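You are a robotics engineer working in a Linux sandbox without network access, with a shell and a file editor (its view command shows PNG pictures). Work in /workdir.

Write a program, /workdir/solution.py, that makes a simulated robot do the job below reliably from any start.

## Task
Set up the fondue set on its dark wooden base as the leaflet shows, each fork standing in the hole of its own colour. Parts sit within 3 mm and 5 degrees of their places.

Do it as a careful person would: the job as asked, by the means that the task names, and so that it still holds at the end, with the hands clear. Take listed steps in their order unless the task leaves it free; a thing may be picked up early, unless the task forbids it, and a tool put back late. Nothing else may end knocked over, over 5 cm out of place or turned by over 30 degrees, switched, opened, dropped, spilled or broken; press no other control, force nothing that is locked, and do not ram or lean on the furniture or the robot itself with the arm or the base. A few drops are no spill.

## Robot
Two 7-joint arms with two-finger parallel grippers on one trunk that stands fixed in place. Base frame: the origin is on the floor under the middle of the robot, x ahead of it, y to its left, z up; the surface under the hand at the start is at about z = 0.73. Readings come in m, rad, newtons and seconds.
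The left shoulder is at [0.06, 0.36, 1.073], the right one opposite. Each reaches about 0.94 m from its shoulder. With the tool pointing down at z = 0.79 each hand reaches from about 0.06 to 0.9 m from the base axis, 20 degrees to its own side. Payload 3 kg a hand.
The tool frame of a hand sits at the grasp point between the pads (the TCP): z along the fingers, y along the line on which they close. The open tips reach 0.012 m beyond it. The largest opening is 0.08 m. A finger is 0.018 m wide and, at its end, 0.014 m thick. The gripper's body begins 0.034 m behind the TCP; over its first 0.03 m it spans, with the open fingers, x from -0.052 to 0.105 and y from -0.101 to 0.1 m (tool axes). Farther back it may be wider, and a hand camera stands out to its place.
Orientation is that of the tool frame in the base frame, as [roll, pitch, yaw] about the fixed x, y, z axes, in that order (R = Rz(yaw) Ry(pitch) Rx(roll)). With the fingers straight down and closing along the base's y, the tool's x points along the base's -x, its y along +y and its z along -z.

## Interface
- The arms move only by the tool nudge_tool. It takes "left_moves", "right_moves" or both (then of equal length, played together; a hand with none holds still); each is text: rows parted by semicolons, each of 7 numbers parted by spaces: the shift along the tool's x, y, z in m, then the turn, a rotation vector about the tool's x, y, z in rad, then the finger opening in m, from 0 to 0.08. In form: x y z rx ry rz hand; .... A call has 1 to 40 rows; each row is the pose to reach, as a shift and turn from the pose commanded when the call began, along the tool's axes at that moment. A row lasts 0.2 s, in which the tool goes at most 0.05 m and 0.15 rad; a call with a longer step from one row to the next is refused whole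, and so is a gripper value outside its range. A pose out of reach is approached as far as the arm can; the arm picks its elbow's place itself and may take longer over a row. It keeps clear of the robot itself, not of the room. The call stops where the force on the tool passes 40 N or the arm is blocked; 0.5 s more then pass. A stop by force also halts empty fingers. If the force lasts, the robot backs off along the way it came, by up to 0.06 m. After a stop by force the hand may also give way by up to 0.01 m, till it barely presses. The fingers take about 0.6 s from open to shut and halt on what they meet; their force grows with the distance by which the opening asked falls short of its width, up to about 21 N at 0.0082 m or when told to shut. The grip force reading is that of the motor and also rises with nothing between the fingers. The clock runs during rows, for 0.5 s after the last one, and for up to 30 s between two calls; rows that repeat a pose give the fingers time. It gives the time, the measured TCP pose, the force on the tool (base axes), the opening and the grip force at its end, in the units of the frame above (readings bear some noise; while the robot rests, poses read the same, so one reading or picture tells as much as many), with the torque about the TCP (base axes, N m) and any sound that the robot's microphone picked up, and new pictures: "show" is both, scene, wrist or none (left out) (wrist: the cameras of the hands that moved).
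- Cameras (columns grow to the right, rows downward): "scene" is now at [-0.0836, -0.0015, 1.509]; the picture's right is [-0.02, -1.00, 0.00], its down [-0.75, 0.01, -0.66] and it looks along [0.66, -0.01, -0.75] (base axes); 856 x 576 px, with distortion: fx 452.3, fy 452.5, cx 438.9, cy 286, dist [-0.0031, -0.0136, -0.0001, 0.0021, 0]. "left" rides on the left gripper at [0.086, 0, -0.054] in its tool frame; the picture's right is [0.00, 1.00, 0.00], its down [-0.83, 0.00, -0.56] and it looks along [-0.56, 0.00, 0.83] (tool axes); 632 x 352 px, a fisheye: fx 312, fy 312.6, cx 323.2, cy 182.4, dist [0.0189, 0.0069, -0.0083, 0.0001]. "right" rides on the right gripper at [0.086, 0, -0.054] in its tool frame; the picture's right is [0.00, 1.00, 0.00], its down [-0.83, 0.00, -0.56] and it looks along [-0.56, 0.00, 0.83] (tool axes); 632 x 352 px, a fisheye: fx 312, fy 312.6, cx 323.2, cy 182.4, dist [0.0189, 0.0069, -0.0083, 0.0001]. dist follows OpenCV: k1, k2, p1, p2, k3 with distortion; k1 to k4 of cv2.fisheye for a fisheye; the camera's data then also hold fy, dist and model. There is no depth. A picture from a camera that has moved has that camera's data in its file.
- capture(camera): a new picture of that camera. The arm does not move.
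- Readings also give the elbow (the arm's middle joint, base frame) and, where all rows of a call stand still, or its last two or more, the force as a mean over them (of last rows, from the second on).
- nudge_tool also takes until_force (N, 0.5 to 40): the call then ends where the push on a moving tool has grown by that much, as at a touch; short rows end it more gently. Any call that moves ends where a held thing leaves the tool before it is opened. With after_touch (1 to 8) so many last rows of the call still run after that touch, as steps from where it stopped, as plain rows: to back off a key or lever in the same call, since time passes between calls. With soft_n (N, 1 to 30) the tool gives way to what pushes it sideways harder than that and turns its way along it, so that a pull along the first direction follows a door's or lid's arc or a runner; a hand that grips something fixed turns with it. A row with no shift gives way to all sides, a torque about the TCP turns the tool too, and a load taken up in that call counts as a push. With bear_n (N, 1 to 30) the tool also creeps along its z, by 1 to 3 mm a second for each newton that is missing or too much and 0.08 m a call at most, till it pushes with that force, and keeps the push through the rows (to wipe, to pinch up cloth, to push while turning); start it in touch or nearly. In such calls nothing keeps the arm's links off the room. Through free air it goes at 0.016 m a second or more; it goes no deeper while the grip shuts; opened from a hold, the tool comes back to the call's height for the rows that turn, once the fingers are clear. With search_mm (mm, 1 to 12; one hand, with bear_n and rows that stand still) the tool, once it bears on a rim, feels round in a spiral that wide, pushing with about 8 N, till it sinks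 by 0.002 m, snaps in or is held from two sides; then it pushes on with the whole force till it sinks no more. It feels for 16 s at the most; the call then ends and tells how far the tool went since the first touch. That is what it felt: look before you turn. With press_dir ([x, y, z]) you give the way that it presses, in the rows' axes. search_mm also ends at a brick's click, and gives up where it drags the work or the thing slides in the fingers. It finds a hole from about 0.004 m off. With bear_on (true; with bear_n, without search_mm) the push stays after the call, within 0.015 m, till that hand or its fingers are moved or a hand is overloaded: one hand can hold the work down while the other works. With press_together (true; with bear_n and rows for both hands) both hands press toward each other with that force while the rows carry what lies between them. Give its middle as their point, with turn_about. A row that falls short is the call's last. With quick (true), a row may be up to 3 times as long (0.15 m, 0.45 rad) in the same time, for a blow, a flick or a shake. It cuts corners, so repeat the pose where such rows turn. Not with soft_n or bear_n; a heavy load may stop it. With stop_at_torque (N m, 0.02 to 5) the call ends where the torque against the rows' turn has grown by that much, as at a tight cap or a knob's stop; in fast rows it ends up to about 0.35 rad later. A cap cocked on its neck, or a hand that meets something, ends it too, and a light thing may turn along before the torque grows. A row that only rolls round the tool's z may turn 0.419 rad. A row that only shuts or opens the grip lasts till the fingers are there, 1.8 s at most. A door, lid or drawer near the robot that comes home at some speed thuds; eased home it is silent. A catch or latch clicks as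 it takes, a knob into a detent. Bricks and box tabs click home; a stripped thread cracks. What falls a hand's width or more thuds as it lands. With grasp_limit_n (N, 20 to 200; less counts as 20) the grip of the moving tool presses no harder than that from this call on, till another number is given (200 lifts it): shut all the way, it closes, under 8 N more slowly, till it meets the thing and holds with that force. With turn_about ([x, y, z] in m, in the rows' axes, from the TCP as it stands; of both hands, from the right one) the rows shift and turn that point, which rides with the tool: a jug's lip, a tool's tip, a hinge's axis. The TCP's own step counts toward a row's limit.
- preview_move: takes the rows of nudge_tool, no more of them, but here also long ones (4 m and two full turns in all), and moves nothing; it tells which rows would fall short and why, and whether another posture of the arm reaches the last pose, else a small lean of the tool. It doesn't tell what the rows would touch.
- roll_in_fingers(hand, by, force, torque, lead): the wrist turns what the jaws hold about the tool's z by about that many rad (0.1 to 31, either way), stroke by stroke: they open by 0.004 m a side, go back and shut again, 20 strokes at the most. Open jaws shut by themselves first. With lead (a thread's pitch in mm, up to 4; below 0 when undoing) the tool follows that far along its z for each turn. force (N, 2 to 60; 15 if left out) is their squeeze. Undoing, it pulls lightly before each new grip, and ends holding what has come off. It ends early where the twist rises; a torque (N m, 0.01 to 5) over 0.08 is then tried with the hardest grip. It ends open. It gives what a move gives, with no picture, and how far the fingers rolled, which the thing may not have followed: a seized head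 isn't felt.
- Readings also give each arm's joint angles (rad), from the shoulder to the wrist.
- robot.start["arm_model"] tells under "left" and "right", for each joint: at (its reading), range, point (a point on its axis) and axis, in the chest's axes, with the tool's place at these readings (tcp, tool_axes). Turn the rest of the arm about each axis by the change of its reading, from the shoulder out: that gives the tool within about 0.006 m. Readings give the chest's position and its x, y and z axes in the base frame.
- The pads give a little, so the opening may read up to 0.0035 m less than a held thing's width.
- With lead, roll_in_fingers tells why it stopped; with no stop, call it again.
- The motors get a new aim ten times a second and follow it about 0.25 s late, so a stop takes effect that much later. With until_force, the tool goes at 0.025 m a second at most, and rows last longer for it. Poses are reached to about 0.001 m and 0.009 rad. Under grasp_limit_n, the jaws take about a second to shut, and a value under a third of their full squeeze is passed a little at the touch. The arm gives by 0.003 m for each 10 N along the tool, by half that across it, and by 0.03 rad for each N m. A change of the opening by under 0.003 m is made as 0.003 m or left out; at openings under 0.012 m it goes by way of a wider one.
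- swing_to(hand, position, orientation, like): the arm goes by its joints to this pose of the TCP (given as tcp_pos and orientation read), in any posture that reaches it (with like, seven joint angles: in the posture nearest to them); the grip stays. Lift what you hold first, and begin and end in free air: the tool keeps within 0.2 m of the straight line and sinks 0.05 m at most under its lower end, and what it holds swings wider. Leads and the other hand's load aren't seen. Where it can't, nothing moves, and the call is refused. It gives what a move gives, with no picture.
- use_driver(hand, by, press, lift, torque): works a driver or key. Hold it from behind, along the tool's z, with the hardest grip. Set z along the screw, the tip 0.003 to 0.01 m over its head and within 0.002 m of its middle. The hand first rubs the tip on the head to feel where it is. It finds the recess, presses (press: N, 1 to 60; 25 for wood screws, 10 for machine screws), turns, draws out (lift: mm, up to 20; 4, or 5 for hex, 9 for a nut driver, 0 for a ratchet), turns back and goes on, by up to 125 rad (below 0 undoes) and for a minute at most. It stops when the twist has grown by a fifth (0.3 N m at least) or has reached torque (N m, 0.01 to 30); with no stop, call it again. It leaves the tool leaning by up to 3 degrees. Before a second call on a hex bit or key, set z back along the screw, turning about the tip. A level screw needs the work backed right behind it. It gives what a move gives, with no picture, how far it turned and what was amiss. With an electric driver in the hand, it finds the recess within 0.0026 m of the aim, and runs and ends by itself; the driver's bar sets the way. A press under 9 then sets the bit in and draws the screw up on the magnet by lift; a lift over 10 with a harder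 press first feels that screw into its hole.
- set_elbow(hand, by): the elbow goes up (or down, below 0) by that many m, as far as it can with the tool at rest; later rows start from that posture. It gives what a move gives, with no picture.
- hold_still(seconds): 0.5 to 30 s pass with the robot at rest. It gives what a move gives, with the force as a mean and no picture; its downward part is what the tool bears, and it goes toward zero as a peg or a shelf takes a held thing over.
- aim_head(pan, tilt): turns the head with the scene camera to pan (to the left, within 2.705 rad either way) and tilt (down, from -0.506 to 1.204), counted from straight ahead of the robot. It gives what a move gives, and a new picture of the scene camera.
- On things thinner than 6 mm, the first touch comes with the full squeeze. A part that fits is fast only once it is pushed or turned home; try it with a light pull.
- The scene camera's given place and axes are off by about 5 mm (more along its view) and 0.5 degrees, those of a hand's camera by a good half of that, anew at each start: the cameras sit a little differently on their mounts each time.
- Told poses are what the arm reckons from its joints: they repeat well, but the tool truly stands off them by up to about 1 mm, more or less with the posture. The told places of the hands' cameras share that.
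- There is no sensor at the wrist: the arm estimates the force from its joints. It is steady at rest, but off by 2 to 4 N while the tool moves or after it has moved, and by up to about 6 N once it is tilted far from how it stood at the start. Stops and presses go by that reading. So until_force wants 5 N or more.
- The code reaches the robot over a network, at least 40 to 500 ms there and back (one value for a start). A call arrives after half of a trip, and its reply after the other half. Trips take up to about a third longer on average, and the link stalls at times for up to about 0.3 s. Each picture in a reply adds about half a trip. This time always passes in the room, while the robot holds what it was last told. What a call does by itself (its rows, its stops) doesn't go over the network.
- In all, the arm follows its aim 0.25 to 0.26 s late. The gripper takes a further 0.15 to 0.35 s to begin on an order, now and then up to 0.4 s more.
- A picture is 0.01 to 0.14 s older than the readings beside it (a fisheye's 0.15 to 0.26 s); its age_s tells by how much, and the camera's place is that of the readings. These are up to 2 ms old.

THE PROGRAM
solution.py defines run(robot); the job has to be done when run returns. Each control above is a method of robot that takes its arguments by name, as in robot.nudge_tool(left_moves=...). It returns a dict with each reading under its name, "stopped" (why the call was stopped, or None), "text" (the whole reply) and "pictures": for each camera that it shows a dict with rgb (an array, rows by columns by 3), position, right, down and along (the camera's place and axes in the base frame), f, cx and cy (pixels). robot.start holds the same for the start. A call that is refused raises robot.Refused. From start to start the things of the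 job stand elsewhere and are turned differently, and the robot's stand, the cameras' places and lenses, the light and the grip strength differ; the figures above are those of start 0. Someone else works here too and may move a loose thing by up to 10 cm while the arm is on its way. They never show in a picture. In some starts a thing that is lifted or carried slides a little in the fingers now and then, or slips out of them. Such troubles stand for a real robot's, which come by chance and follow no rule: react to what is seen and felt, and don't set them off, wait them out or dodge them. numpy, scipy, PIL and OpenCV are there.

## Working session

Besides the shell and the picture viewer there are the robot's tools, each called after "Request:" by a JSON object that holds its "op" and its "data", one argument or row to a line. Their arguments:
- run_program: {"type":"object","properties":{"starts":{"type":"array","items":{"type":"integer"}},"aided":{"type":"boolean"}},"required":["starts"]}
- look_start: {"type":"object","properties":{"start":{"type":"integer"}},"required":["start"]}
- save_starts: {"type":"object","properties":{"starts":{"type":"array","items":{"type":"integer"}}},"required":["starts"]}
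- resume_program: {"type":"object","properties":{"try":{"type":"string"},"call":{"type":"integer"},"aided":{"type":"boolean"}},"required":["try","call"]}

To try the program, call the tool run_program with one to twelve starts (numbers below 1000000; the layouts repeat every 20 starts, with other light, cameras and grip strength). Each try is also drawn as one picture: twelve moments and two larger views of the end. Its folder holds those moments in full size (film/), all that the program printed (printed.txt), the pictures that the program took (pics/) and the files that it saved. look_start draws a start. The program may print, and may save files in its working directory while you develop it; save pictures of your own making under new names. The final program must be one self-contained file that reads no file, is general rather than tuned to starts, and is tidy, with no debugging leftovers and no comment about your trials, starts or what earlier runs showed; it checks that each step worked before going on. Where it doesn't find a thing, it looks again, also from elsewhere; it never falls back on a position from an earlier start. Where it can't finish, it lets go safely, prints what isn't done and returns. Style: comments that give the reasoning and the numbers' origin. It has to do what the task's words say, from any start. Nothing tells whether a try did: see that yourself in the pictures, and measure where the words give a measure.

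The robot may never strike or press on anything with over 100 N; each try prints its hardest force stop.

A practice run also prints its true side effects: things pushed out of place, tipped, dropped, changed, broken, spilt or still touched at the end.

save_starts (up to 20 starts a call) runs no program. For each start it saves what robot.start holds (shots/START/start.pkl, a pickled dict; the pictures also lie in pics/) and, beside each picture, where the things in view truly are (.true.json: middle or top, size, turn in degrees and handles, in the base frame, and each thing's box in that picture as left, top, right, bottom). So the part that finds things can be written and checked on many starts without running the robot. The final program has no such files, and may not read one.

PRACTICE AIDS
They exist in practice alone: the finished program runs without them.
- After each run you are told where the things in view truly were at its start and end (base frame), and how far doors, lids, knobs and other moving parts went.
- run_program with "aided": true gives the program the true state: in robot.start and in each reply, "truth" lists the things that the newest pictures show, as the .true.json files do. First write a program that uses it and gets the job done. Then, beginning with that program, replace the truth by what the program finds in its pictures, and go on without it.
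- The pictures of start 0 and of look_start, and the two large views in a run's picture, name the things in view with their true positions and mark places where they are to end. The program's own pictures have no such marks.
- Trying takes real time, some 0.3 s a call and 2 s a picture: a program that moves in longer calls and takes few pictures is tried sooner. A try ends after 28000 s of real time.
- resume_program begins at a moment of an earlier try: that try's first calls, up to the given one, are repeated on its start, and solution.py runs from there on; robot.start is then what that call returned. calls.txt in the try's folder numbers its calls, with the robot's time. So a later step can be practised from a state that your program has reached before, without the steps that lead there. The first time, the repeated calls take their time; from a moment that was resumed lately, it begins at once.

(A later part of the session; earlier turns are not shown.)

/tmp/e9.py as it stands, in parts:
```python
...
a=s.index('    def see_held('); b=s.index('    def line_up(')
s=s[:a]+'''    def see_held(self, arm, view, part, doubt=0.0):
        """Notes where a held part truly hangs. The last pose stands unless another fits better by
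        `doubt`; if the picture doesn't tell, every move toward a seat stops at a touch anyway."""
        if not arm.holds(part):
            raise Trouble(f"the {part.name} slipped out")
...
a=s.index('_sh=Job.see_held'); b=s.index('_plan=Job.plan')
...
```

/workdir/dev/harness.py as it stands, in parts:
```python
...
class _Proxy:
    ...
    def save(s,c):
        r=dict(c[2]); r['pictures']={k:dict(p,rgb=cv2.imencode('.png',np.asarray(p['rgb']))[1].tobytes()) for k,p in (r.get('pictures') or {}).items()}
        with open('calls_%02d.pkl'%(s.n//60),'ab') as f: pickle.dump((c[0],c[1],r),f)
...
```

```bash
cd /workdir; grep -n "def assign_forks" -A75 src/60_job.py; sed -n 235,262p src/10_core.py; grep -n "def colour_in" -B3 -A25 src/30_kit.py src/*.py | head -120
```

```text
183:    def assign_forks(self):
184-        """Gives each fork the hole whose paint is nearest to its handle's hue."""
185-        table, forks = self.table, self.table.of(Fork)
186-        view = self.hand_view(FORK_SLOTS.mean(0) + 0.06 * Z, 0.3)
187-        for fork in forks:
188-            for distance in (None, 0.2, 0.25):
189-                if distance:
190-                    view = self.hand_view(fork.pose(0.06 * Z), distance)
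191-                fit = table.measure(view, fork, fork.pose)
192-                colour = fit and fork.colour_in(view.behind(table.screens(fork)), fit.pose)
193-                if table.note(fork, None if colour is None else fit):
194-                    fork.tint = tint_of(colour)
195-                    break
196-        view = self.hand_view(BLOCK_TOP * Z, 0.25)
197-        self.refit_base(view)
198-        paints = []
199-        for hole in FORK_HOLES:
200-            ring = ring_points(0.0095, BLOCK_TOP, 24, hole)
201-            colours = view.behind(table.screens()).colours(table.base(ring))
202-            if len(colours) < 8:
203-                colours = self.hand_view(hole, 0.2).colours(table.base(ring))
204-            paints.append(tint_of(np.median(colours, 0)))
205-        hues = unit([np.zeros(3) if fork.lost else fork.tint for fork in forks])
206-        for fork, hole in zip(forks, linear_sum_assignment(hues @ unit(paints).T, maximize=True)[1]):
207-            fork.seat = Pose(FORK_HOLES[hole] - fork.sink * Z)
208-            if fork.lost:                       # it will be sought by the colour that is left over
209-                fork.tint = paints[hole]
210-
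211-    # Handling
212-
213-    def plan_onward(self, sources, heights):
214-        """The transfer of a part toward its seat by one of these sets of grips. A rod may be stood
215-        in another socket on the way, for another grip to take it on; best in a rack or near its seat."""
216-        table, part = self.table, sources[0].part
217-        stages = sorted(table.vacant(part),
218-                        key=lambda pose: abs(pose.p[0] - part.seat.p[0]) - at_racks(pose))
219-        return plan_transfer(sources, self.arms, heights, table.base @ part.aim,
220-                             [table.base @ pose for pose in stages])
221-
222-    def plan(self, part, without=(), over=None):
223-        """How to take a part from where it is: as if the parts `without` were not there, or with
224-        the arm that is `over` it."""
225-        heights, pose = self.table.heights(part, *without), self.table.base @ part.pose
226-        arms, at_hand = [over] if over else self.arms, bool(over)
227-        plans = [self.plan_onward([Grips(arm, heights, part, reading, part.askew, at_hand=at_hand)
228-                                   for arm in arms for reading in part.readings(pose)], heights)]
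229-        if part.lies:
230-            plans.append(plan_handing(arms, heights, part, pose, at_hand))
231-            # Where it lies too awkwardly to be handed over, it is first laid in the open.
232-            if max(plan.score for plan in plans) < LEAST_SCORE:
233-                places = [place for arm in self.arms for place in self.table.open_places(arm, part)
234-                          if plan_handing(self.arms, heights, part, place).score > 2 * LEAST_SCORE]
235-                if places:
236-                    plans.append(plan_sideways(heights, part, [pose], dict.fromkeys(arms, places),
237-                                               False, at_hand, SKEWS))
238-        return max(plans, key=lambda plan: plan.merit)
239-
240-    def stand(self, part, place):
241-        """Takes a part to a place other than its seat, where thrice the tolerance will do."""
242-        seat, tries = part.seat, part.tries
243-        part.seat, part.tries, part.allowed = place, 0, 3.0
244-        try:
245-            self.assemble([part])
246-            part.tries = tries
247-        finally:
248-            part.seat, part.allowed = seat, AIMED_MISFIT
249-
250-    def make_room(self, part):
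251-        """Where the tall forks keep the hand from a loose part, stands the nearest ones elsewhere
252-        for a while. Tells whether it did."""
253-        table = self.table
254-        if isinstance(part, Rod) and not part.fallen:
255-            return False
256-        forks = sorted((fork for fork in table.of(Fork) if not fork.fallen and not fork.lost),
257-                       key=lambda fork: np.linalg.norm(fork.pose.p - part.pose.p))[:3]
258-        count = next((n for n in range(1, len(forks) + 1) if self.plan(part, forks[:n]).score > 0.3), 0)
    def colours(self, points):
        """The colours of those points that are in sight."""
        return self.read(self.project(points[self.sees(points)]))

    def balance(self, points, colour):
        """Takes out the cast of camera and light, by points of known colour, and gives it."""
        cast = (np.median(self.read(self.project(points)), 0) + 1) / colour
        cast /= cast.mean()
        self.smooth = self.smooth / np.float32(cast)
        return cast


def tint_of(colours):
    """How colours depart from grey, whatever their brightness; the 10 added keep grain out."""
    logs = np.log(colours + 10)
    return logs - logs.mean(-1, keepdims=True)


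# An edge's contrast is the colour weighting that rises from its inner side to its outer side.
# One whose weights sum to zero is a hue: then any step counts, provided that the tint rises so.
ANY = np.zeros(3)
DARK_INSIDE = np.ones(3) / np.sqrt(3)
BRIGHT_INSIDE = -DARK_INSIDE


class Edges:
    """Sample points on a model's edges, each with its tangent, outward direction and contrast."""

src/30_kit.py-159-        found, weight = match_edges(view, pixels, normals, edges.contrast, 2)
src/30_kit.py-160-        return np.sum(weight * (np.abs(np.sum((found - pixels) * normals, 1)) < 1.6)), len(weight)
src/30_kit.py-161-
src/30_kit.py:162:    def colour_in(self, view, pose):
src/30_kit.py-163-        colours = view.colours(pose(self.patch_points))
src/30_kit.py-164-        return np.median(colours, 0) + 1 if len(colours) else None
src/30_kit.py-165-
src/30_kit.py-166-    def shows(self, view, fit):
src/30_kit.py-167-        """Whether a fit is one of this part: by its edges and, unless it is held or fits well
src/30_kit.py-168-        where it is expected, by its colour."""
src/30_kit.py-169-        held = self.pose is None and not self.lost
src/30_kit.py-170-        expected = not self.lost or self.sockets and fit.pose.tilt < UPSET
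src/30_kit.py-171-        if fit.support <= 0.45 or fit.in_view <= 0.25:
src/30_kit.py-172-            return False
src/30_kit.py-173-        return bool(held or expected and fit.support > 0.72
src/30_kit.py-174-                    or self.has_colour(self.colour_in(view, fit.pose), fit))
src/30_kit.py-175-
src/30_kit.py-176-    def has_colour(self, colour, fit):
src/30_kit.py-177-        return colour is None or self.blueness[0] < colour[2] / colour[0] < self.blueness[1]
src/30_kit.py-178-
src/30_kit.py-179-    def socket_at(self, pose):
src/30_kit.py-180-        """The pose, nearest to this one, in which it stands in a socket; None if it is in none."""
src/30_kit.py-181-        return next((upright(socket, pose.yaw) for socket in self.sockets
src/30_kit.py-182-                     if pose.tilt < UPSET and np.linalg.norm(socket - pose.p) < 0.01), None)
src/30_kit.py-183-
src/30_kit.py-184-    @property
src/30_kit.py-185-    def lies(self):
src/30_kit.py-186-        return self.fallen and self.pose.tilt > UPSET
src/30_kit.py-187-
--
src/30_kit.py-159-        found, weight = match_edges(view, pixels, normals, edges.contrast, 2)
src/30_kit.py-160-        return np.sum(weight * (np.abs(np.sum((found - pixels) * normals, 1)) < 1.6)), len(weight)
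src/30_kit.py-161-
src/30_kit.py:162:    def colour_in(self, view, pose):
src/30_kit.py-163-        colours = view.colours(pose(self.patch_points))
src/30_kit.py-164-        return np.median(colours, 0) + 1 if len(colours) else None
src/30_kit.py-165-
src/30_kit.py-166-    def shows(self, view, fit):
src/30_kit.py-167-        """Whether a fit is one of this part: by its edges and, unless it is held or fits well
src/30_kit.py-168-        where it is expected, by its colour."""
src/30_kit.py-169-        held = self.pose is None and not self.lost
src/30_kit.py-170-        expected = not self.lost or self.sockets and fit.pose.tilt < UPSET
src/30_kit.py-171-        if fit.support <= 0.45 or fit.in_view <= 0.25:
src/30_kit.py-172-            return False
src/30_kit.py-173-        return bool(held or expected and fit.support > 0.72
src/30_kit.py-174-                    or self.has_colour(self.colour_in(view, fit.pose), fit))
src/30_kit.py-175-
src/30_kit.py-176-    def has_colour(self, colour, fit):
src/30_kit.py-177-        return colour is None or self.blueness[0] < colour[2] / colour[0] < self.blueness[1]
src/30_kit.py-178-
src/30_kit.py-179-    def socket_at(self, pose):
src/30_kit.py-180-        """The pose, nearest to this one, in which it stands in a socket; None if it is in none."""
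src/30_kit.py-181-        return next((upright(socket, pose.yaw) for socket in self.sockets
src/30_kit.py-182-                     if pose.tilt < UPSET and np.linalg.norm(socket - pose.p) < 0.01), None)
src/30_kit.py-183-
src/30_kit.py-184-    @property
src/30_kit.py-185-    def lies(self):
src/30_kit.py-186-        return self.fallen and self.pose.tilt > UPSET
src/30_kit.py-187-
```

```bash
cd /workdir; cat runs/052_start1016/printed.txt; head -30 runs/052_start1016/calls.txt | cut -c1-150; cat runs/052_start1016/pics/022_left.json; python3 -c "
from PIL import Image
ims=[Image.open(f'runs/052_start1016/pics/{n}.png').rotate(180).resize((1264,704),Image.LANCZOS) for n in ['022_left','023_left']]
o=Image.new('RGB',(1264,1408))
for i,m in enumerate(ims): o.paste(m,(0,704*i))
o.save('/tmp/a.png')"; cat dev/lib.py; sed -n 170,235p src/10_core.py
```

```text
1 4.1 s nudge_tool
2 4.5 s capture
3 10.6 s nudge_tool
4 12.5 s swing_to
5 12.9 s capture
6 13.5 s capture
7 45.7 s nudge_tool
8 50.3 s nudge_tool
9 54.5 s nudge_tool
10 59.6 s nudge_tool
11 65.2 s nudge_tool
12 71.3 s nudge_tool
13 74.8 s nudge_tool
14 78.8 s nudge_tool
15 83.0 s nudge_tool
16 88.2 s nudge_tool
17 90.2 s nudge_tool
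18 97.0 s nudge_tool
19 105.1 s nudge_tool
20 110.4 s nudge_tool
21 112.3 s nudge_tool
22 114.7 s nudge_tool
23 121.0 s nudge_tool
24 124.3 s nudge_tool
25 126.6 s nudge_tool
26 131.0 s nudge_tool
27 132.0 s nudge_tool
28 133.9 s nudge_tool
29 136.6 s nudge_tool
30 139.5 s nudge_tool
{"position": [0.4636, 0.2835, 1.0481], "right": [0.2619, 0.9651, 0.0054], "down": [0.7989, -0.2199, 0.5599], "along": [0.5415, -0.1424, -0.8285], "f": 312.0, "cx": 323.2, "cy": 182.4, "fy": 312.6, "dist": [0.0189, 0.0069, -0.0083, 0.0001], "model": "fisheye", "age_s": 0.237}import pickle,sys,glob,json,time
from PIL import Image,ImageDraw
for f in sorted(glob.glob('/workdir/src/*.py')): exec(compile(open(f).read(),f,'exec'))
CUP,CROWN,LEG,RING,POT,COLLAR,FORK=Cup(),Crown(),Leg(),Ring(),Pot(),Collar(),Fork()
np.set_printoptions(suppress=True,linewidth=200)
def mm(v,n=1): return np.round(np.asarray(v)*1e3,n)
def matched(v,outline,pose,reach=2):
    e,n,_=edges_in_sight(v,outline,pose); P=v.project(pose(e.points)); f,w=match_edges(v,P,n,e.contrast,reach); return e,P,n,f,w
def overlay(v,items,size=600,pad=12,box=None):
    M=[matched(v,o,p) for o,p in items]; U=np.concatenate([m[1] for m in M]) if M else []
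    if box is None:
        lo,hi=(U.min(0)-pad,U.max(0)+pad) if len(U) else (np.zeros(2),np.array(v.rgb.shape[1::-1])); c=(lo+hi)/2; h=(hi-lo).max()/2; box=[int(c[0]-h),int(c[1]-h),int(c[0]-h)+int(2*h),int(c[1]-h)+int(2*h)]
    k=size/(box[2]-box[0]); im=Image.fromarray(v.rgb.astype(np.uint8)).crop(box).resize((size,int(k*(box[3]-box[1]))),Image.BICUBIC); D=ImageDraw.Draw(im)
    r=1.3 if k>1.5 else .6
    for e,P,n,f,w in M:
        for u,o in zip(P,(w>0.3)&(np.abs(np.sum((f-P)*n,1))<1)): x,y=(u+.5-box[:2])*k; D.ellipse((x-r,y-r,x+r,y+r),fill=(0,255,0) if o else (255,0,255))
    return im.rotate(180) if v.fisheye else im
def sheet(ims,cols,out='/tmp/a.png',tags=None):
    w=max(i.width for i in ims);h=max(i.height for i in ims); W=Image.new('RGB',(w*cols,h*-(-len(ims)//cols)))
    for k,i in enumerate(ims):
        if tags: ImageDraw.Draw(i).text((3,3),str(tags[k]),fill=(255,255,0))
        W.paste(i,((k%cols)*w,(k//cols)*h))
    W.save(out)
class FakeRobot:
    def __init__(s,start): s.start=start; s.Refused=KeyError
def start_of(n): return pickle.load(open(f'/workdir/shots/{n}/start.pkl','rb'))
def truth_of(n):
    T=[]
    for c in ['scene','left','right']:
        for t in json.load(open(f'/workdir/shots/{n}/pics/000_{c}.true.json'))['things']:
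            if not any(u['name']==t['name'] and u['centre']==t['centre'] for u in T): T.append(t)
    return T
NAMES={'burner cup':CUP,'burner crown':CROWN,'stand leg':LEG,'pot ring':RING,'cheese pot':POT,'splash collar':COLLAR,'fondue fork':FORK}
def piece_fit(obs,kind,fixed=()):
    """obs: (view,pose). Joint fit of a radial and axial offset per outline piece, poses free."""
    rows=[];n=len(kind.edges(Z)); J=[];r=[];W=[];cnt=np.zeros(n)
    for oi,(v,pose) in enumerate(obs):
        eye=pose.inv()(v.pose.p)
        for pi,pc in enumerate(kind.edges(eye)):
            pc=pc.only(~kind.hides(pc.points,eye)); e,P,nn,f,w=matched(v,lambda _:pc,pose,3)
            if not len(P): continue
            d=np.sum((f-P)*nn,1); j=np.zeros((len(P),2*n+6*len(obs))); s=lambda q:np.sum((v.project(q)-P)*nn,1)/1e-5
            j[:,2*pi]=s(pose(e.points+1e-5*unit(e.outward*[1,1,0]))); j[:,2*pi+1]=s(pose(e.points+1e-5*Z))
            for a in range(6): j[:,2*n+6*oi+a]=s(pose.stepped(1e-5*np.eye(6)[a])(e.points))
            J.append(j);r.append(d);W.append(w);cnt[pi]+=len(d); rows+= [pi]*len(d)
    J=np.concatenate(J);r=np.concatenate(r);W=np.concatenate(W);rows=np.array(rows); x=np.zeros(J.shape[1])
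    sg=np.r_[np.full(2*n,.002),np.tile([.003,.003,.003,.05,.05,.05],len(obs))]; sg[list(fixed)]=1e-6
    for sc in (2,1.5,1,.7,.5,.5):
        w=W/(1+((r-J@x)/sc)**2)**2; x=np.linalg.solve(J.T@(w[:,None]*J)+np.diag(sg**-2.),J.T@(w*r))
    for pi in range(n): m=rows==pi; print('   piece',pi,'out %+.2f z %+.2f'%tuple(x[2*pi:2*pi+2]*1e3),'n',m.sum(),'sup %.2f'%np.mean(W[m]*(np.abs(r-J@x)[m]<1)),'mad %.2f'%np.median(np.abs(r-J@x)[m]))
def true_base(n):
    T=truth_of(n%20)+truth_of(n%20+20); b=[t for t in T if t['name']=='pot ring'][0]
    return upright([*b['centre'][:2],0.739],np.radians(b['yaw']))@Pose([0.33,0.018,0])
def true_things(n):
    T=[]
    for t in truth_of(n%20)+truth_of(n%20+20):
        if not any(u['name']==t['name'] and np.linalg.norm(np.subtract(u['centre'],t['centre']))<.01 for u in T): T.append(t)
    return T
def calls_of(run):
    out=[]
    for n in sorted(glob.glob(f'/workdir/runs/{run}/calls_*.pkl')):
        f=open(n,'rb')
        while True:
            try: out.append(pickle.load(f))
            except EOFError: break
    for c in out:
        for p in c[2]['pictures'].values(): p['rgb']=cv2.imdecode(np.frombuffer(p['rgb'],np.uint8),-1)
    return out
def fits_of(run):
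    out=[];f=open(glob.glob(f'/workdir/runs/{run}/fits.pkl')[0],'rb')
    while True:
        try: out.append(pickle.load(f))
        except EOFError: return out
def pose_of(r,s): return Pose(r[s+'_tcp_pos'],Rotation.from_euler('xyz',r[s+'_orientation']).as_matrix())
def view_of(C,f):
    r=C[f['call']][2]; cam=Pose(*f['cam']); pic=min((p for k,p in r['pictures'].items()),key=lambda p:np.linalg.norm(p['position']-cam.p)); v=View(pic,f.get('cast',1)); v.pose=cam
    v.screens=[(Pose(p,R),Solid(t,b)) for p,R,t,b in f['screens']]; return v
KINDS={k.name:k for k in NAMES.values()}
def part_of(f):
    k=type(KINDS[f['name']])()
    if f.get('tint') is not None: k.tint=f['tint']
    k.askew=f.get('askew',False); k.lost=f.get('lost',False); k.pose=None if f.get('held') else Pose(); k.gripped=Pose(R=f.get('gR'))
    return k
def outline_of(f): return base_marks if f['name']=='base' else part_of(f).outline
def guess_of(f): return Guess(Pose(*f['guess']),f['sigma'],Pose(*f['frame']))
class View:
    """A picture with its lens, its camera's pose (axes: right, down, along) and the placed
    solids that may stand in the line of sight."""

    def __init__(self, picture, cast=1):
        self.rgb = np.asarray(picture["rgb"], np.float32)
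        self.smooth = cv2.GaussianBlur(self.rgb, (0, 0), 0.7) / np.float32(cast)
        self.focal = np.array([picture["f"], picture.get("fy", picture["f"])], float)
        self.centre = np.array([picture["cx"], picture["cy"]], float)
        self.dist = np.array(picture.get("dist", np.zeros(5)), float)
        self.fisheye = picture.get("model") == "fisheye"
        axes = np.column_stack([picture["right"], picture["down"], picture["along"]])
        u, _, vt = np.linalg.svd(axes)
        self.pose = Pose(picture["position"], u @ vt)
        self.arm = None
        self.screens = []

    def behind(self, screens):
        view = copy.copy(self)
        view.screens = self.screens + screens
        return view

    def project(self, points):
        local = (np.asarray(points) - self.pose.p) @ self.pose.R
        x, y, z = local[..., 0], local[..., 1], local[..., 2]
        k = self.dist
        if self.fisheye:
            r = np.hypot(x, y) + 1e-12
            t = np.minimum(np.arctan2(r, z), 1.6)
            t2 = t * t
            s = t * (1 + t2 * (k[0] + t2 * (k[1] + t2 * (k[2] + t2 * k[3])))) / r
            u, v = x * s, y * s
        else:
            z = np.maximum(z, 1e-3)
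            x, y = x / z, y / z
            r2 = np.minimum(x * x + y * y, 2.5)
            s = 1 + r2 * (k[0] + r2 * (k[1] + r2 * k[4]))
            u = x * s + 2 * k[2] * x * y + k[3] * (r2 + 2 * x * x)
            v = y * s + k[2] * (r2 + 2 * y * y) + 2 * k[3] * x * y
        return np.stack([u, v], -1) * self.focal + self.centre

    def read(self, pixels):
        """The colours at these pixel positions, interpolated."""
        flat = np.asarray(pixels, np.float32).reshape(-1, 2)
        padded = np.zeros(((len(flat) // 1024 + 1) * 1024, 2), np.float32)
        padded[:len(flat)] = flat
        out = cv2.remap(self.smooth, padded.reshape(-1, 1024, 2), None, cv2.INTER_LINEAR,
                        borderMode=cv2.BORDER_REPLICATE)
        return out.reshape(-1, 3)[:len(flat)].reshape(np.shape(pixels)[:-1] + (3,))

    def frames(self, pixels):
        """Which pixels lie in the picture; a fisheye's corners are black from 1.1 f on."""
        size = np.array(self.rgb.shape[1::-1])
        inside = np.all((pixels > 3) & (pixels < size - 4), -1)
        if self.fisheye:
            inside &= np.linalg.norm(pixels - self.centre, axis=-1) < 1.1 * self.focal[0]
        return inside

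    def sees(self, points):
        seen = self.frames(self.project(points))
        for pose, solid in self.screens:
            inverse = pose.inv()
            seen[seen] = ~solid.hides(inverse(points[seen]), inverse(self.pose.p))
        return seen

    def colours(self, points):
```

View /tmp/a.png

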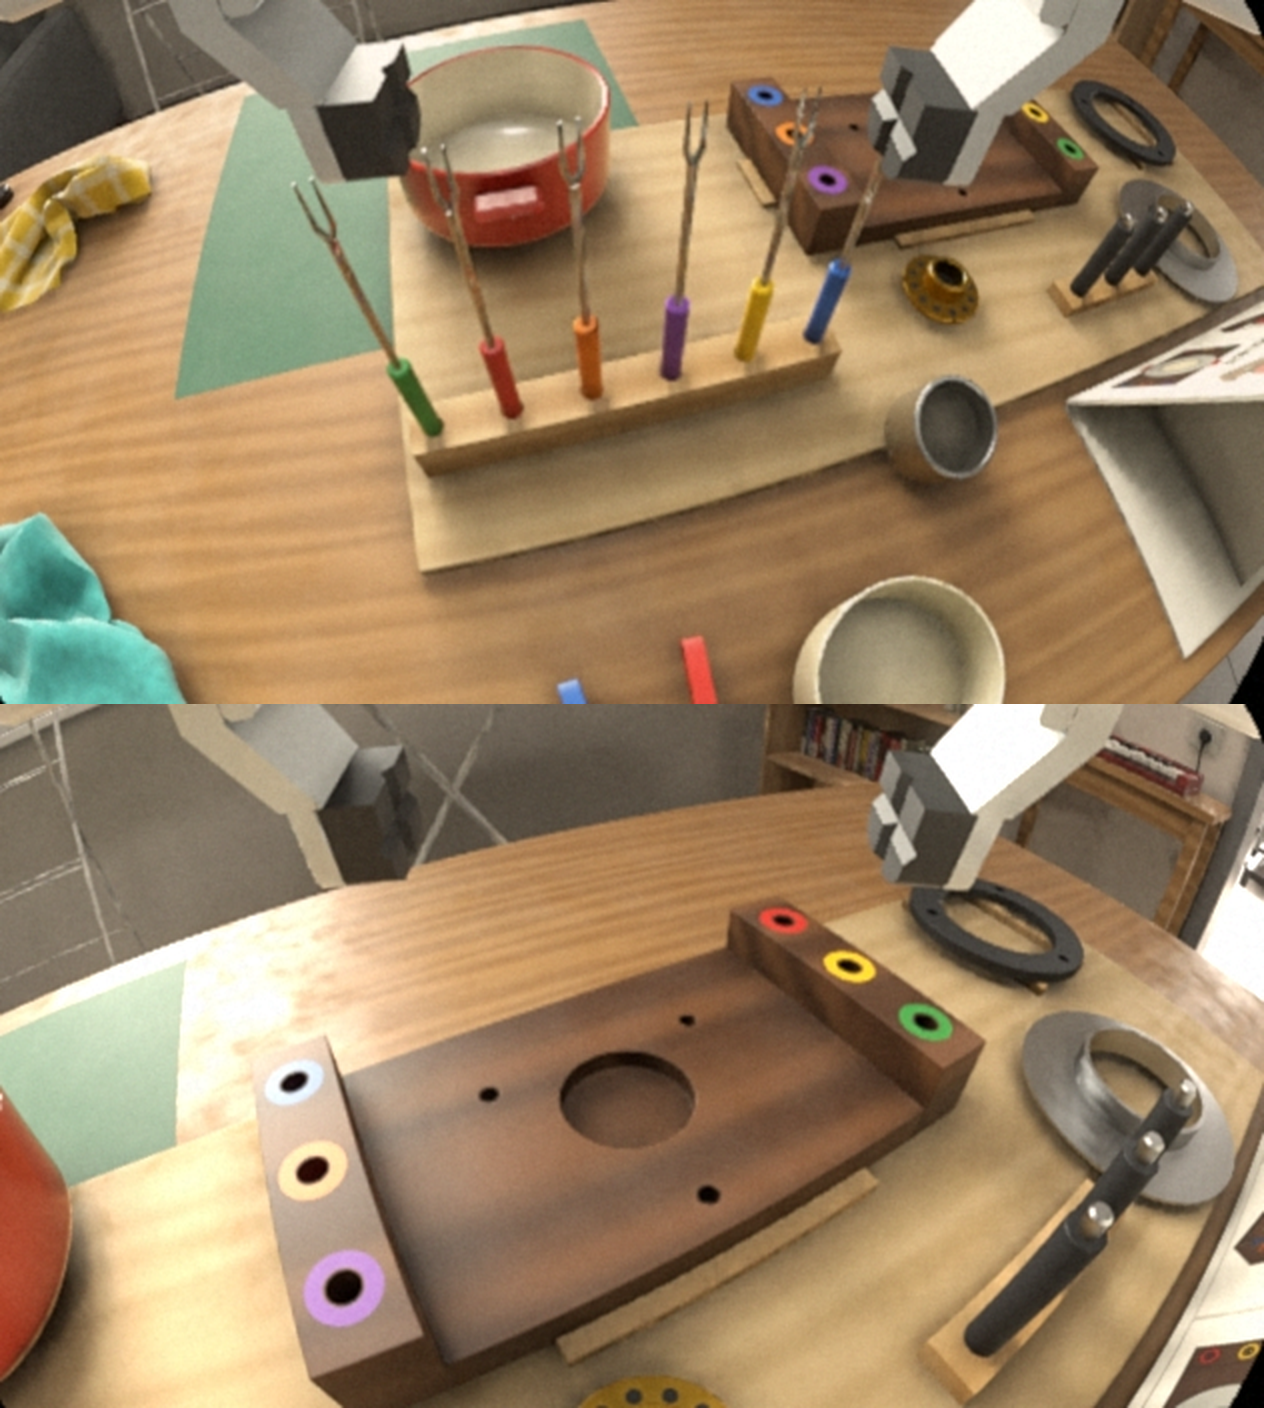

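```bash
cd /workdir; sed -n 1,182p src/60_job.py
```

```text
# ---------------------------------------------------------------------------------------------
# The job
# ---------------------------------------------------------------------------------------------

PARK = np.array([0.42, 0.62, 1.12])     # beside the head camera's picture, and over everything
PARK_JOINTS = [-0.6, -0.4, 0.0, 2.3, 0.0, 1.0, 0.0]     # facing there, with no roll in the arm
HEAD_AIMS = ((0.0, 0.85), (0.45, 0.85), (-0.45, 0.85), (0.0, 0.6), (0.0, 1.1))      # pan, tilt
# Spots on and round the board, a little closer together than a hand camera sees from 0.3 m.
LOOKOUTS = grid((0.5, 0.25), (0.25, 0.25), (0, 1)).reshape(-1, 3) + (0, 0.1, 0)
ATTEMPTS = 8
LEAST_SCORE = 0.15              # a grip with less of the ample room is worth moving forks for
# How a part may hang off its last known pose, about the TCP, with y along the line on which the
# pads close and z along the part: gripped as it was seen, gripped after a mishap, or after
# sliding down and swinging.
IN_FINGERS = (0.0025, 0.001, 0.0, 0.025, 0.05, 0.03)
ASKEW = (0.005, 0.001, 0.0, 0.025, 0.08, 0.03)
SLID = (0.002, 0.001, 0.003, 0.025, 0.08, 0.03)
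SLIDE_ROOM = 0.03               # about the pads' length: the most that a part can slide and stay


class Job:
    def __init__(self, robot):
        self.robot = robot
        self.arms = [Arm(robot, side) for side in ("left", "right")]
        self.table = None
        self.head_error, self.head_cast = Pose(), np.ones(3)
        self.base_seen_by = None
        self.steps = []

    # Getting about

    def park(self, arm):
        side = -arm.mirror
        goal = Pose(PARK * (1, side, 1), tool_turn(0.6 * side))
        if np.linalg.norm(arm.pose.p - goal.p) > 0.03:
            # Until the table has been seen, all is taken as full up to the parking height.
            heights = self.table.heights() if self.table else HeightMap(PARK[2] - 0.03)
            # The arm's limits are reckoned with a margin, which this way out may use up.
            arm.run(plan_route(arm, heights, goal, least_ease=-np.inf))
            arm.straighten(PARK_JOINTS)

    def other(self, arm):
        return self.arms[arm is self.arms[0]]

    def travel(self, arm, goal, part=None):
        """Takes a hand, with the part that it holds, to `goal` and gives its view there."""
        self.park(self.other(arm))
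        if arm.twisted and not part:
            self.park(arm)
        arm.raise_elbow()
        # The part is given room to slide down on the way.
        load = part and part.in_hand(part.skin) - (SLIDE_ROOM - AMPLE_UNDER_WAY[1]) * arm.pose.R[2]
        return arm.follow(plan_route(arm, self.table.heights(), goal, load))

    # Looking

    def head_view(self, aim=None):
        for arm in self.arms:
            self.park(arm)
        if aim:
            self.robot.aim_head(pan=aim[0], tilt=aim[1])
            self.robot.hold_still(seconds=0.5)
        view = View(self.robot.capture(camera="scene")["pictures"]["scene"], self.head_cast)
        view.pose = view.pose @ self.head_error
        return view

    def hand_view(self, place, distance, arms=None, slant=0.6, facing=0 * Z):
        """A hand camera's view of a place in the base's frame; an upright hand's slant is 0.6."""
        heights, place = self.table.heights(), self.table.base(place)
        return self.travel(*plan_viewpoint(arms or self.arms, heights, place, distance, slant, facing))

    def survey(self):
        """Finds the base and all parts, turning the head if the base doesn't show."""
        for arm in self.arms:
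            arm.calibrate()
            self.park(arm)
            arm.calibrate()
        for aim in (None, *HEAD_AIMS):
            view = self.head_view(aim)
            fit = find_base(view)
            if fit.support > 0.52 and self.take_stock(view, fit.pose):
                return
        raise Trouble("the base was not found")

    def take_stock(self, view, base):
        """Notes what the head camera shows; tells whether a close look confirms the base."""
        self.head_cast = self.head_cast * view.balance(base(BARE_BOARD), BOARD_COLOUR)
        table = self.table = Table(base, find_leaflet(view, base))
        # The racks are fixed to the board. Each rod is looked at before it is taken.
        table.parts = [Leg(Pose(slot)) for slot in LEG_SLOTS] + [Fork(Pose(slot)) for slot in FORK_SLOTS]
        for kind in (Crown, Ring, Collar, Pot, Cup):
            table.parts.append(kind())
            table.find(view, table.parts[-1])
        table.note_clutter(view)
        close = self.hand_view(BLOCK_TOP * Z, 0.25).behind(table.screens(FIXTURES))
        fit = search([close], base_marks, Guess(base, BASE_FROM_AFAR))
        if fit.support > 0.5:
            self.head_error = view.pose.inv() @ fit.pose @ base.inv() @ view.pose
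            table.base = fit.pose
        return fit.support > 0.5

    def check_board(self):
        """The board lies loose, so a push of some 15 N drags it, with all that is on it."""
        table, view = self.table, self.head_view()
        fit, bar = find_base(view), rate(view, base_outline, table.base).support + 0.15
        moved = np.linalg.norm(fit.pose(FORK_HOLES) - table.base(FORK_HOLES), axis=1).max()
        if moved > 0.006 and fit.support > max(bar, 0.4):
            table.leaflet, table.base = fit.pose.inv() @ table.base @ table.leaflet, fit.pose
            table.note_clutter(view)
            self.refit_base(self.hand_view(BLOCK_TOP * Z, 0.3), BASE_FROM_AFAR)

    def refit_base(self, view, sigma=BASE_FROM_NEAR, marks=base_marks):
        """Sets the base where this view shows it. What is then measured against it in the same
        view is free of the errors of that arm and camera."""
        table = self.table
        guess = Guess(upright(table.base.p, table.base.yaw), sigma)
        fit = search([view.behind(table.screens(FIXTURES))], marks, guess)
        if fit.support > 0.5 and fit.in_view > 0.08:
            table.base, self.base_seen_by = fit.pose, view.arm

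    def inspect(self, view, part, anywhere=True):
        """Measures a part in a close view, where it should be or else anywhere; tells whether
        it is there."""
        table = self.table
        if part.seat and part.is_near(part.seat):
            self.refit_base(view)
        fit = table.measure(view, part, part.pose)
        # A round part that was dropped can match fairly at a wrong tilt, so all others are tried.
        sure = table.note(part, fit) and (fit.support > 0.7 or not (part.circles and part.dropped_at))
        return table.find(view, part) if anywhere and not sure else not part.lost

    def confirm(self, part):
        """Takes a close look at a part seen from afar, where one thing can pass for another. One
        picture tells a thin thing's distance poorly, so a stray rod is seen from two sides."""
        def look(arms, other_sight):
            across = unit(np.cross((base @ part.pose).axis, other_sight))
            return self.hand_view(part.pose(spot), 0.25, arms, facing=across)

        base, spot = self.table.base, part.barrel_middle if part.lies else part.middle
        part.lost = True                        # so the hand keeps well above it
        # The nearer arm has the more room to get round it.
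        nearer = min(self.arms, key=lambda arm: np.linalg.norm(base(part.pose(spot)) - arm.shoulder))
        for _ in range(3):
            first = look([nearer], Z) if part.lies else look(self.arms, 0 * Z)
            if not (self.inspect(first, part) and part.strays):
                break
            second = look([first.arm], base(part.pose(spot)) - first.pose.p)
            if self.table.locate(part, first, second):
                break
        return not part.lost

    def seek(self, part):
        """Looks for a lost part where it was last, from the head, and then all round there,
        straight down so as to see into the gaps between things."""
        last = part.pose(part.middle) if part.pose else np.mean(BOARD, 0)
        spots = sorted(LOOKOUTS, key=lambda spot: np.linalg.norm(spot - last))
        looks = [partial(self.hand_view, last, 0.3), self.head_view]
        looks += [partial(self.hand_view, spot, 0.3, slant=0) for spot in (last, *spots)]
        decoys = []
        for look in looks:
            with suppress(Trouble):
                if self.table.find(look(), part, decoys):
                    decoys.append(self.table.base(part.pose(part.middle)))
                    if self.confirm(part):
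                        return
        part.tries += ATTEMPTS // 2
        raise Trouble(f"the {part.name} was not found")

    def review(self, parts):
        """Measures again parts that were in their seats, in as few views as will show them. One
        that is covered even in its own view is taken to be still there."""
        def is_seen(part):
            sight = rate(view.behind(table.screens(part)), part.outline, table.base @ part.pose)
            return sight.in_view > 0.3 and self.inspect(view, part, anywhere=False)

        table = self.table
        while parts:
            view = self.hand_view(parts[0].pose(parts[0].middle), 0.3)
            parts = [part for part in parts if not is_seen(part) and part is not parts[0]]
```

```bash
cd /workdir; ls runs/052_start1016/pics/*.png | tail -8; python3 -c "
from PIL import Image
import glob
fs=sorted(glob.glob('runs/052_start1016/pics/*.png'))[-4:]
o=Image.new('RGB',(1264,704))
for i,f in enumerate(fs): o.paste(Image.open(f).rotate(180).resize((632,352)),(632*(i%2),352*(i//2)))
o.save('/tmp/b.png')
import numpy as np
a=np.array(Image.open('runs/052_start1016/pics/023_left.png').rotate(180))
for n,(x,y) in dict(orange=(144,234),yellow=(415,128),blue=(137,190),purple=(158,290),red=(383,106)).items(): print(n,a[y,x])
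"; sed -n '/def inspect/,$p' src/60_job.py | head -120
```

```text
runs/052_start1016/pics/276_left.png
runs/052_start1016/pics/277_left.png
runs/052_start1016/pics/278_left.png
runs/052_start1016/pics/279_left.png
runs/052_start1016/pics/283_left.png
runs/052_start1016/pics/284_left.png
runs/052_start1016/pics/286_right.png
runs/052_start1016/pics/289_right.png
orange [252 242 186]
yellow [255 225  51]
blue [250 255 255]
purple [214 161 228]
red [244  75  61]
    def inspect(self, view, part, anywhere=True):
        """Measures a part in a close view, where it should be or else anywhere; tells whether
        it is there."""
        table = self.table
        if part.seat and part.is_near(part.seat):
            self.refit_base(view)
        fit = table.measure(view, part, part.pose)
        # A round part that was dropped can match fairly at a wrong tilt, so all others are tried.
        sure = table.note(part, fit) and (fit.support > 0.7 or not (part.circles and part.dropped_at))
        return table.find(view, part) if anywhere and not sure else not part.lost

    def confirm(self, part):
        """Takes a close look at a part seen from afar, where one thing can pass for another. One
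        picture tells a thin thing's distance poorly, so a stray rod is seen from two sides."""
        def look(arms, other_sight):
            across = unit(np.cross((base @ part.pose).axis, other_sight))
            return self.hand_view(part.pose(spot), 0.25, arms, facing=across)

        base, spot = self.table.base, part.barrel_middle if part.lies else part.middle
        part.lost = True                        # so the hand keeps well above it
        # The nearer arm has the more room to get round it.
        nearer = min(self.arms, key=lambda arm: np.linalg.norm(base(part.pose(spot)) - arm.shoulder))
        for _ in range(3):
            first = look([nearer], Z) if part.lies else look(self.arms, 0 * Z)
            if not (self.inspect(first, part) and part.strays):
                break
            second = look([first.arm], base(part.pose(spot)) - first.pose.p)
            if self.table.locate(part, first, second):
                break
        return not part.lost

    def seek(self, part):
        """Looks for a lost part where it was last, from the head, and then all round there,
        straight down so as to see into the gaps between things."""
        last = part.pose(part.middle) if part.pose else np.mean(BOARD, 0)
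        spots = sorted(LOOKOUTS, key=lambda spot: np.linalg.norm(spot - last))
        looks = [partial(self.hand_view, last, 0.3), self.head_view]
        looks += [partial(self.hand_view, spot, 0.3, slant=0) for spot in (last, *spots)]
        decoys = []
        for look in looks:
            with suppress(Trouble):
                if self.table.find(look(), part, decoys):
                    decoys.append(self.table.base(part.pose(part.middle)))
                    if self.confirm(part):
                        return
        part.tries += ATTEMPTS // 2
        raise Trouble(f"the {part.name} was not found")

    def review(self, parts):
        """Measures again parts that were in their seats, in as few views as will show them. One
        that is covered even in its own view is taken to be still there."""
        def is_seen(part):
            sight = rate(view.behind(table.screens(part)), part.outline, table.base @ part.pose)
            return sight.in_view > 0.3 and self.inspect(view, part, anywhere=False)

        table = self.table
        while parts:
            view = self.hand_view(parts[0].pose(parts[0].middle), 0.3)
            parts = [part for part in parts if not is_seen(part) and part is not parts[0]]

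    def assign_forks(self):
        """Gives each fork the hole whose paint is nearest to its handle's hue."""
        table, forks = self.table, self.table.of(Fork)
        view = self.hand_view(FORK_SLOTS.mean(0) + 0.06 * Z, 0.3)
        for fork in forks:
            for distance in (None, 0.2, 0.25):
                if distance:
                    view = self.hand_view(fork.pose(0.06 * Z), distance)
                fit = table.measure(view, fork, fork.pose)
                colour = fit and fork.colour_in(view.behind(table.screens(fork)), fit.pose)
                if table.note(fork, None if colour is None else fit):
                    fork.tint = tint_of(colour)
                    break
        view = self.hand_view(BLOCK_TOP * Z, 0.25)
        self.refit_base(view)
        paints = []
        for hole in FORK_HOLES:
            ring = ring_points(0.0095, BLOCK_TOP, 24, hole)
            colours = view.behind(table.screens()).colours(table.base(ring))
            if len(colours) < 8:
                colours = self.hand_view(hole, 0.2).colours(table.base(ring))
            paints.append(tint_of(np.median(colours, 0)))
        hues = unit([np.zeros(3) if fork.lost else fork.tint for fork in forks])
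        for fork, hole in zip(forks, linear_sum_assignment(hues @ unit(paints).T, maximize=True)[1]):
            fork.seat = Pose(FORK_HOLES[hole] - fork.sink * Z)
            if fork.lost:                       # it will be sought by the colour that is left over
                fork.tint = paints[hole]

    # Handling

    def plan_onward(self, sources, heights):
        """The transfer of a part toward its seat by one of these sets of grips. A rod may be stood
        in another socket on the way, for another grip to take it on; best in a rack or near its seat."""
        table, part = self.table, sources[0].part
        stages = sorted(table.vacant(part),
                        key=lambda pose: abs(pose.p[0] - part.seat.p[0]) - at_racks(pose))
        return plan_transfer(sources, self.arms, heights, table.base @ part.aim,
                             [table.base @ pose for pose in stages])

    def plan(self, part, without=(), over=None):
        """How to take a part from where it is: as if the parts `without` were not there, or with
        the arm that is `over` it."""
        heights, pose = self.table.heights(part, *without), self.table.base @ part.pose
        arms, at_hand = [over] if over else self.arms, bool(over)
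        plans = [self.plan_onward([Grips(arm, heights, part, reading, part.askew, at_hand=at_hand)
                                   for arm in arms for reading in part.readings(pose)], heights)]
        if part.lies:
            plans.append(plan_handing(arms, heights, part, pose, at_hand))
            # Where it lies too awkwardly to be handed over, it is first laid in the open.
            if max(plan.score for plan in plans) < LEAST_SCORE:
                places = [place for arm in self.arms for place in self.table.open_places(arm, part)
                          if plan_handing(self.arms, heights, part, place).score > 2 * LEAST_SCORE]
                if places:
                    plans.append(plan_sideways(heights, part, [pose], dict.fromkeys(arms, places),
                                               False, at_hand, SKEWS))
        return max(plans, key=lambda plan: plan.merit)

    def stand(self, part, place):
        """Takes a part to a place other than its seat, where thrice the tolerance will do."""
        seat, tries = part.seat, part.tries
```

View /tmp/b.png

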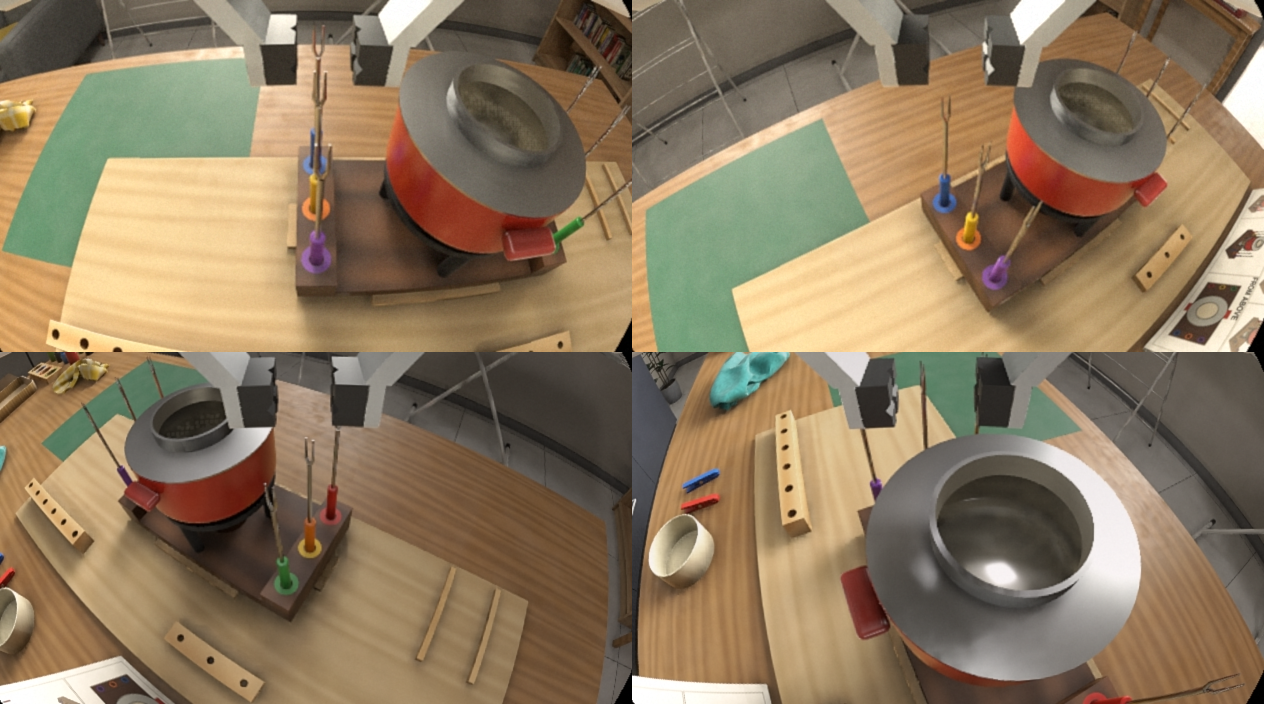

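```bash
cd /workdir; sed -n '/^    def make_room/,$p' src/60_job.py | sed -n '/^    def assemble/,$p'; grep -n "def plan_viewpoint" -A45 src/50_moves.py; grep -n "^class Fork" -A95 src/30_kit.py; grep -n "FORK_HOLES =\|FORK_SLOTS =\|BLOCK_TOP =\|def base_marks" -A3 src/*.py
```

```text
    def assemble(self, steps):
        """Works on the first of these parts that is not in its seat until there is none."""
        while True:
            left = [part for part in steps if part.misfit > part.allowed]
            if not left:
                return
            # A dropped rod may be leaning on others of its kind, so it comes before them.
            part = max(left, key=lambda twin: twin.name == left[0].name and bool(twin.dropped_at))
            if part.tries >= ATTEMPTS:
                raise Trouble(f"the {part.name} did not get to its place")
            part.tries += 1
            try:
                self.carry(part)
            except Trouble as trouble:
                print(f"{part.name}: {trouble}")
                with suppress(Trouble):
                    self.take_care(part)
            # A third of the tolerance is kept in hand, until a part has passed or had three tries.
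            if part.misfit < part.allowed or part.tries >= 3:
                part.allowed = max(part.allowed, 1.0)
            while part.displaced and part.misfit < part.allowed:
                self.stand(*part.displaced.pop())

    def prepare(self):
        """Finds everything, and where it belongs."""
        self.survey()
        loose = [part for part in self.table.parts if not isinstance(part, Rod)]
        for part in loose:
            if not part.lost:
                self.confirm(part)
        for part in loose:
            if part.lost:
                self.seek(part)
        self.lay_out_steps()

    def work(self):
        self.assemble(self.steps)
        for fork in self.table.of(Fork):
            if fork.jostled:
                with suppress(Trouble):
                    self.square_up(fork)
        # A last look at what stands in the open, and at putting right what has moved since.
        self.review(self.table.of((Collar, Fork)))
        self.assemble(self.steps)


def run(robot):
    job = Job(robot)
    try:
        job.prepare()
        job.work()
    except Trouble as trouble:
        left = [part.name for part in job.steps if part.misfit > 1] or ["all parts"]
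        print(f"Not done: {trouble}. Not in place: {', '.join(left)}.")
    for arm in job.arms:
        try:
            job.park(arm)
        except Trouble as trouble:
            print(f"The {arm.side} arm did not get clear: {trouble}")
205:def plan_viewpoint(arms, heights, target, distance, slant, facing):
206-    """The arm and tool pose whose camera has a free view of a point from this distance, or from
207-    a little further if need be, and as nearly as may be at this slant from the vertical and
208-    along `facing`, either way."""
209-    R = np.array([tool_turn(yaw, np.radians(lean)) for yaw in TURNS[::2] for lean in range(-30, 31, 15)])
210-    along = R @ CAMERA_MOUNT.axis
211-    options = []
212-    for arm, further in itertools.product(arms, (0, 0.05, 0.1)):
213-        p = target - (distance + further) * along - R @ CAMERA_MOUNT.p
214-        sight = target - np.linspace(0.06, distance, 40)[:, None] * along[:, None]
215-        scores = [arm.score(layer, p, R, FULL_OPENING) for layer in (heights, heights.clutter)]
216-        score = np.minimum.reduce([*scores, heights.gap(sight, 0.01) / 0.01])
217-        merit = (score - 0.05 * np.abs(Posture(arm, p, R).roll) - 5 * further
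218-                 - 0.3 * np.linalg.norm(p - arm.pose.p, axis=1)
219-                 - 0.4 * np.abs(np.arccos(-along[:, 2]) - slant)
220-                 + 0.7 * np.minimum(np.abs(along @ facing), 0.6))
221-        options += [(merit[i], arm, Pose(p[i], R[i])) for i in np.flatnonzero(score > 0.3)]
222-    if not options:
223-        raise Trouble("no hand camera can get a view there")
224-    return max(options, key=lambda option: option[0])[1:]
225-
226-
227-def turning(arm, start, goal):
228-    """The tool's orientation as a function of the share of the way, and the whole angle. The
229-    lean and the turn about the vertical are blended apart, and the turn goes the way round
230-    that keeps the last joint within its range."""
231-    leans, yaws, rolls = [], [], []
232-    for pose in (start, goal):
233-        lean, away = swing(-Z, pose.axis), pose.p - arm.shoulder
234-        leans.append(rotvec(lean))
235-        yaws.append(Pose(R=lean.T @ pose.R @ DOWN).yaw)
236-        rolls.append(np.arctan2(away[1], away[0]) - arm.mirror * Posture(arm, pose.p, pose.R).roll)
237-    lean, turn = leans[1] - leans[0], rolls[1] - rolls[0]
238-    turn += wrap(yaws[1] - yaws[0] - turn)
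239-    return (lambda t: rot(leans[0] + t * lean) @ rot((yaws[0] + t * turn) * Z) @ DOWN,
240-            abs(turn) + np.linalg.norm(lean))
241-
242-
243-def cheapest_way(places, tolls):
244-    """The rows and columns of the cheapest way over a grid of places, from the middle of its first
245-    row to the middle of its last. A step costs its length times the toll where it is taken."""
246-    index = np.arange(tolls.size).reshape(tolls.shape)
247-    steps = [(index[:-1], index[1:]), (index[:, :-1], index[:, 1:]),
248-             (index[:-1, :-1], index[1:, 1:]), (index[:-1, 1:], index[1:, :-1])]
249-    a, b = (np.concatenate([ends.ravel() for ends in side]) for side in zip(*steps))
250-    lengths = np.linalg.norm(places.reshape(-1, 3)[a] - places.reshape(-1, 3)[b], axis=1) + 1e-6
393:class Fork(Rod):
394-    shape = ([(0.0, 0.0052, 0.0, 0.088), (0.0, 0.002, 0.088, 0.165)],
395-             [((-0.004, -0.0004, 0.165), (0.004, 0.0004, 0.194))])
396-    barrel = (0.0052, 0.0, 0.088)
397-    patch = ((0.001, 0.045), (0.001, 0.06), (0.001, 0.075))
398-    period = np.pi
399-    grip_height, widths, opening, sink = 0.175, (0.0008, 0.012), 0.018, 0.035
400-    leans = (-30, 22.5)         # beyond these its lower end is behind the pads, or out of the picture
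401-    sockets = (*FORK_SLOTS, *(FORK_HOLES - sink * Z))
402-    holds = (0.01, 0.025, 0.04, 0.055, 0.075, 0.11)
403-    STEM = Solid(shape[0])
404-    # The head is a Y of wire. Its two branches show well; the tines are mostly between the pads.
405-    BRANCHES = [Pose(0.165 * Z, rot(slant * Y)) for slant in (0.29, -0.29)]
406-    HEAD = (0.0081, 0.0027)     # what the fingers read across both tines, and on their flat
407-    tint = None                 # of its handle, once that has been seen
408-
409-    def edges(self, eye):
410-        # It is seen against the holes and their paint, whose rims must not pass for its own.
411-        contrast = ANY if self.tint is None else -unit(self.tint)
412-        return [flanks(0.0052, 0.003, 0.085, eye, contrast, 16),
413-                rim(0.0051, 0.0, 1, -1, eye, contrast, count=32),
414-                rim(0.0052, 0.0882, 1, 1, eye, contrast, count=32)]
415-
416-    @property
417-    def top_shows(self):
418-        """The branches serve where its turn is known and the pads don't lie flat on them."""
419-        return not self.askew and (self.pose is not None or abs(self.gripped.R[1, 1]) < 0.5)
420-
421-    def marks(self, eye):
422-        """Its steel: the shaft and the branches."""
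423-        if not self.top_shows:
424-            return [flanks(0.002, 0.1, 0.16, eye, count=16)]
425-        branches = [flanks(0.0012, 0.005, 0.0095, pose.inv()(eye), count=8).placed(pose)
426-                    for pose in self.BRANCHES]
427-        return [flanks(0.002, 0.1, 0.16, eye, count=10), *branches]
428-
429-    def unhidden(self, pieces, eye):
430-        edges = Edges.join(pieces)
431-        return edges.only(~self.STEM.hides(edges.points, eye))
432-
433-    def likeness(self, colours):
434-        tints, hue = tint_of(colours), unit(self.tint)
435-        return np.maximum(tints @ hue - np.linalg.norm(np.cross(tints, hue), axis=-1), 0)
436-
437-    def has_colour(self, colour, fit):
438-        """Its thin edges are matched by chance more often, so more of them and its colour must be
439-        in sight. The glossy handle mirrors the wood, which moves its hue by up to 35 degrees and
440-        takes up to a third of its tint; steel has under half."""
441-        if fit.support < 0.55 or colour is None:
442-            return False
443-        return self.tint is None or tint_of(colour) @ unit(self.tint) > max(
444-            np.cos(np.radians(42)) * np.linalg.norm(tint_of(colour)), 0.5 * np.linalg.norm(self.tint))
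445-
446-    def can_grip(self, p, R, askew):
447-        """Across both tines, which keeps it from turning; if it may be askew, by their flat, as
448-        the pads then turn it square, and with little lean, which gives the best view of it."""
449-        return (np.abs(R[..., int(askew), 1]) > 0.999) & (R[..., 2, 2] < -0.95 * askew)
450-
451-    def readings(self, pose):
452-        return [spun(pose, turn) for turn in np.arange(6 if self.fallen else 1) * np.pi / 6]
453-
454-    def feel_turn(self, width):
455-        """Friction can hold the head skewed between the pads. Which way is not felt, so the two
456-        are tried in turn; from the width across the tines on, it is nearer to that than to flat."""
457-        across, flat = self.HEAD
458-        self.askew &= width > flat + 0.0013
459-        if not self.askew:
460-            return 0.0
461-        if width > across - 0.0003:
462-            return np.pi / 2
463-        skew = np.arcsin(width / np.hypot(across, flat)) - np.arctan2(flat, across)
464-        return (-1) ** self.tries * skew
src/30_kit.py:9:FORK_HOLES = np.array([[x, y, BLOCK_TOP] for x in (-0.127, 0.127) for y in (0.05, 0.0, -0.05)])
src/30_kit.py-10-LEG_HOLES = np.array([0.059 * heading(a) + DECK * Z for a in np.radians([90, 210, 330])])
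src/30_kit.py-11-PAINT_RADIUS, FORK_HOLE_RADIUS, LEG_HOLE_RADIUS = 0.013, 0.006, 0.0041
src/30_kit.py-12-# Against the wood, brass has less blue for its green, the red enamel less green for its red, and
--
src/30_kit.py:29:FORK_SLOTS = np.array([[0.1853 + 0.042 * i, 0.1521, 0.0] for i in range(6)])
src/30_kit.py-30-LEG_SLOTS = np.array([[-0.05 - 0.045 * i, 0.1626, 0.003] for i in range(3)])
src/30_kit.py-31-
src/30_kit.py-32-BASE_MARKS = Edges.join(
--
src/30_kit.py:41:def base_marks(eye):
src/30_kit.py-42-    """The paint rings and holes, which give the base's pose finely from close by."""
src/30_kit.py-43-    return BASE_MARKS
src/30_kit.py-44-
```

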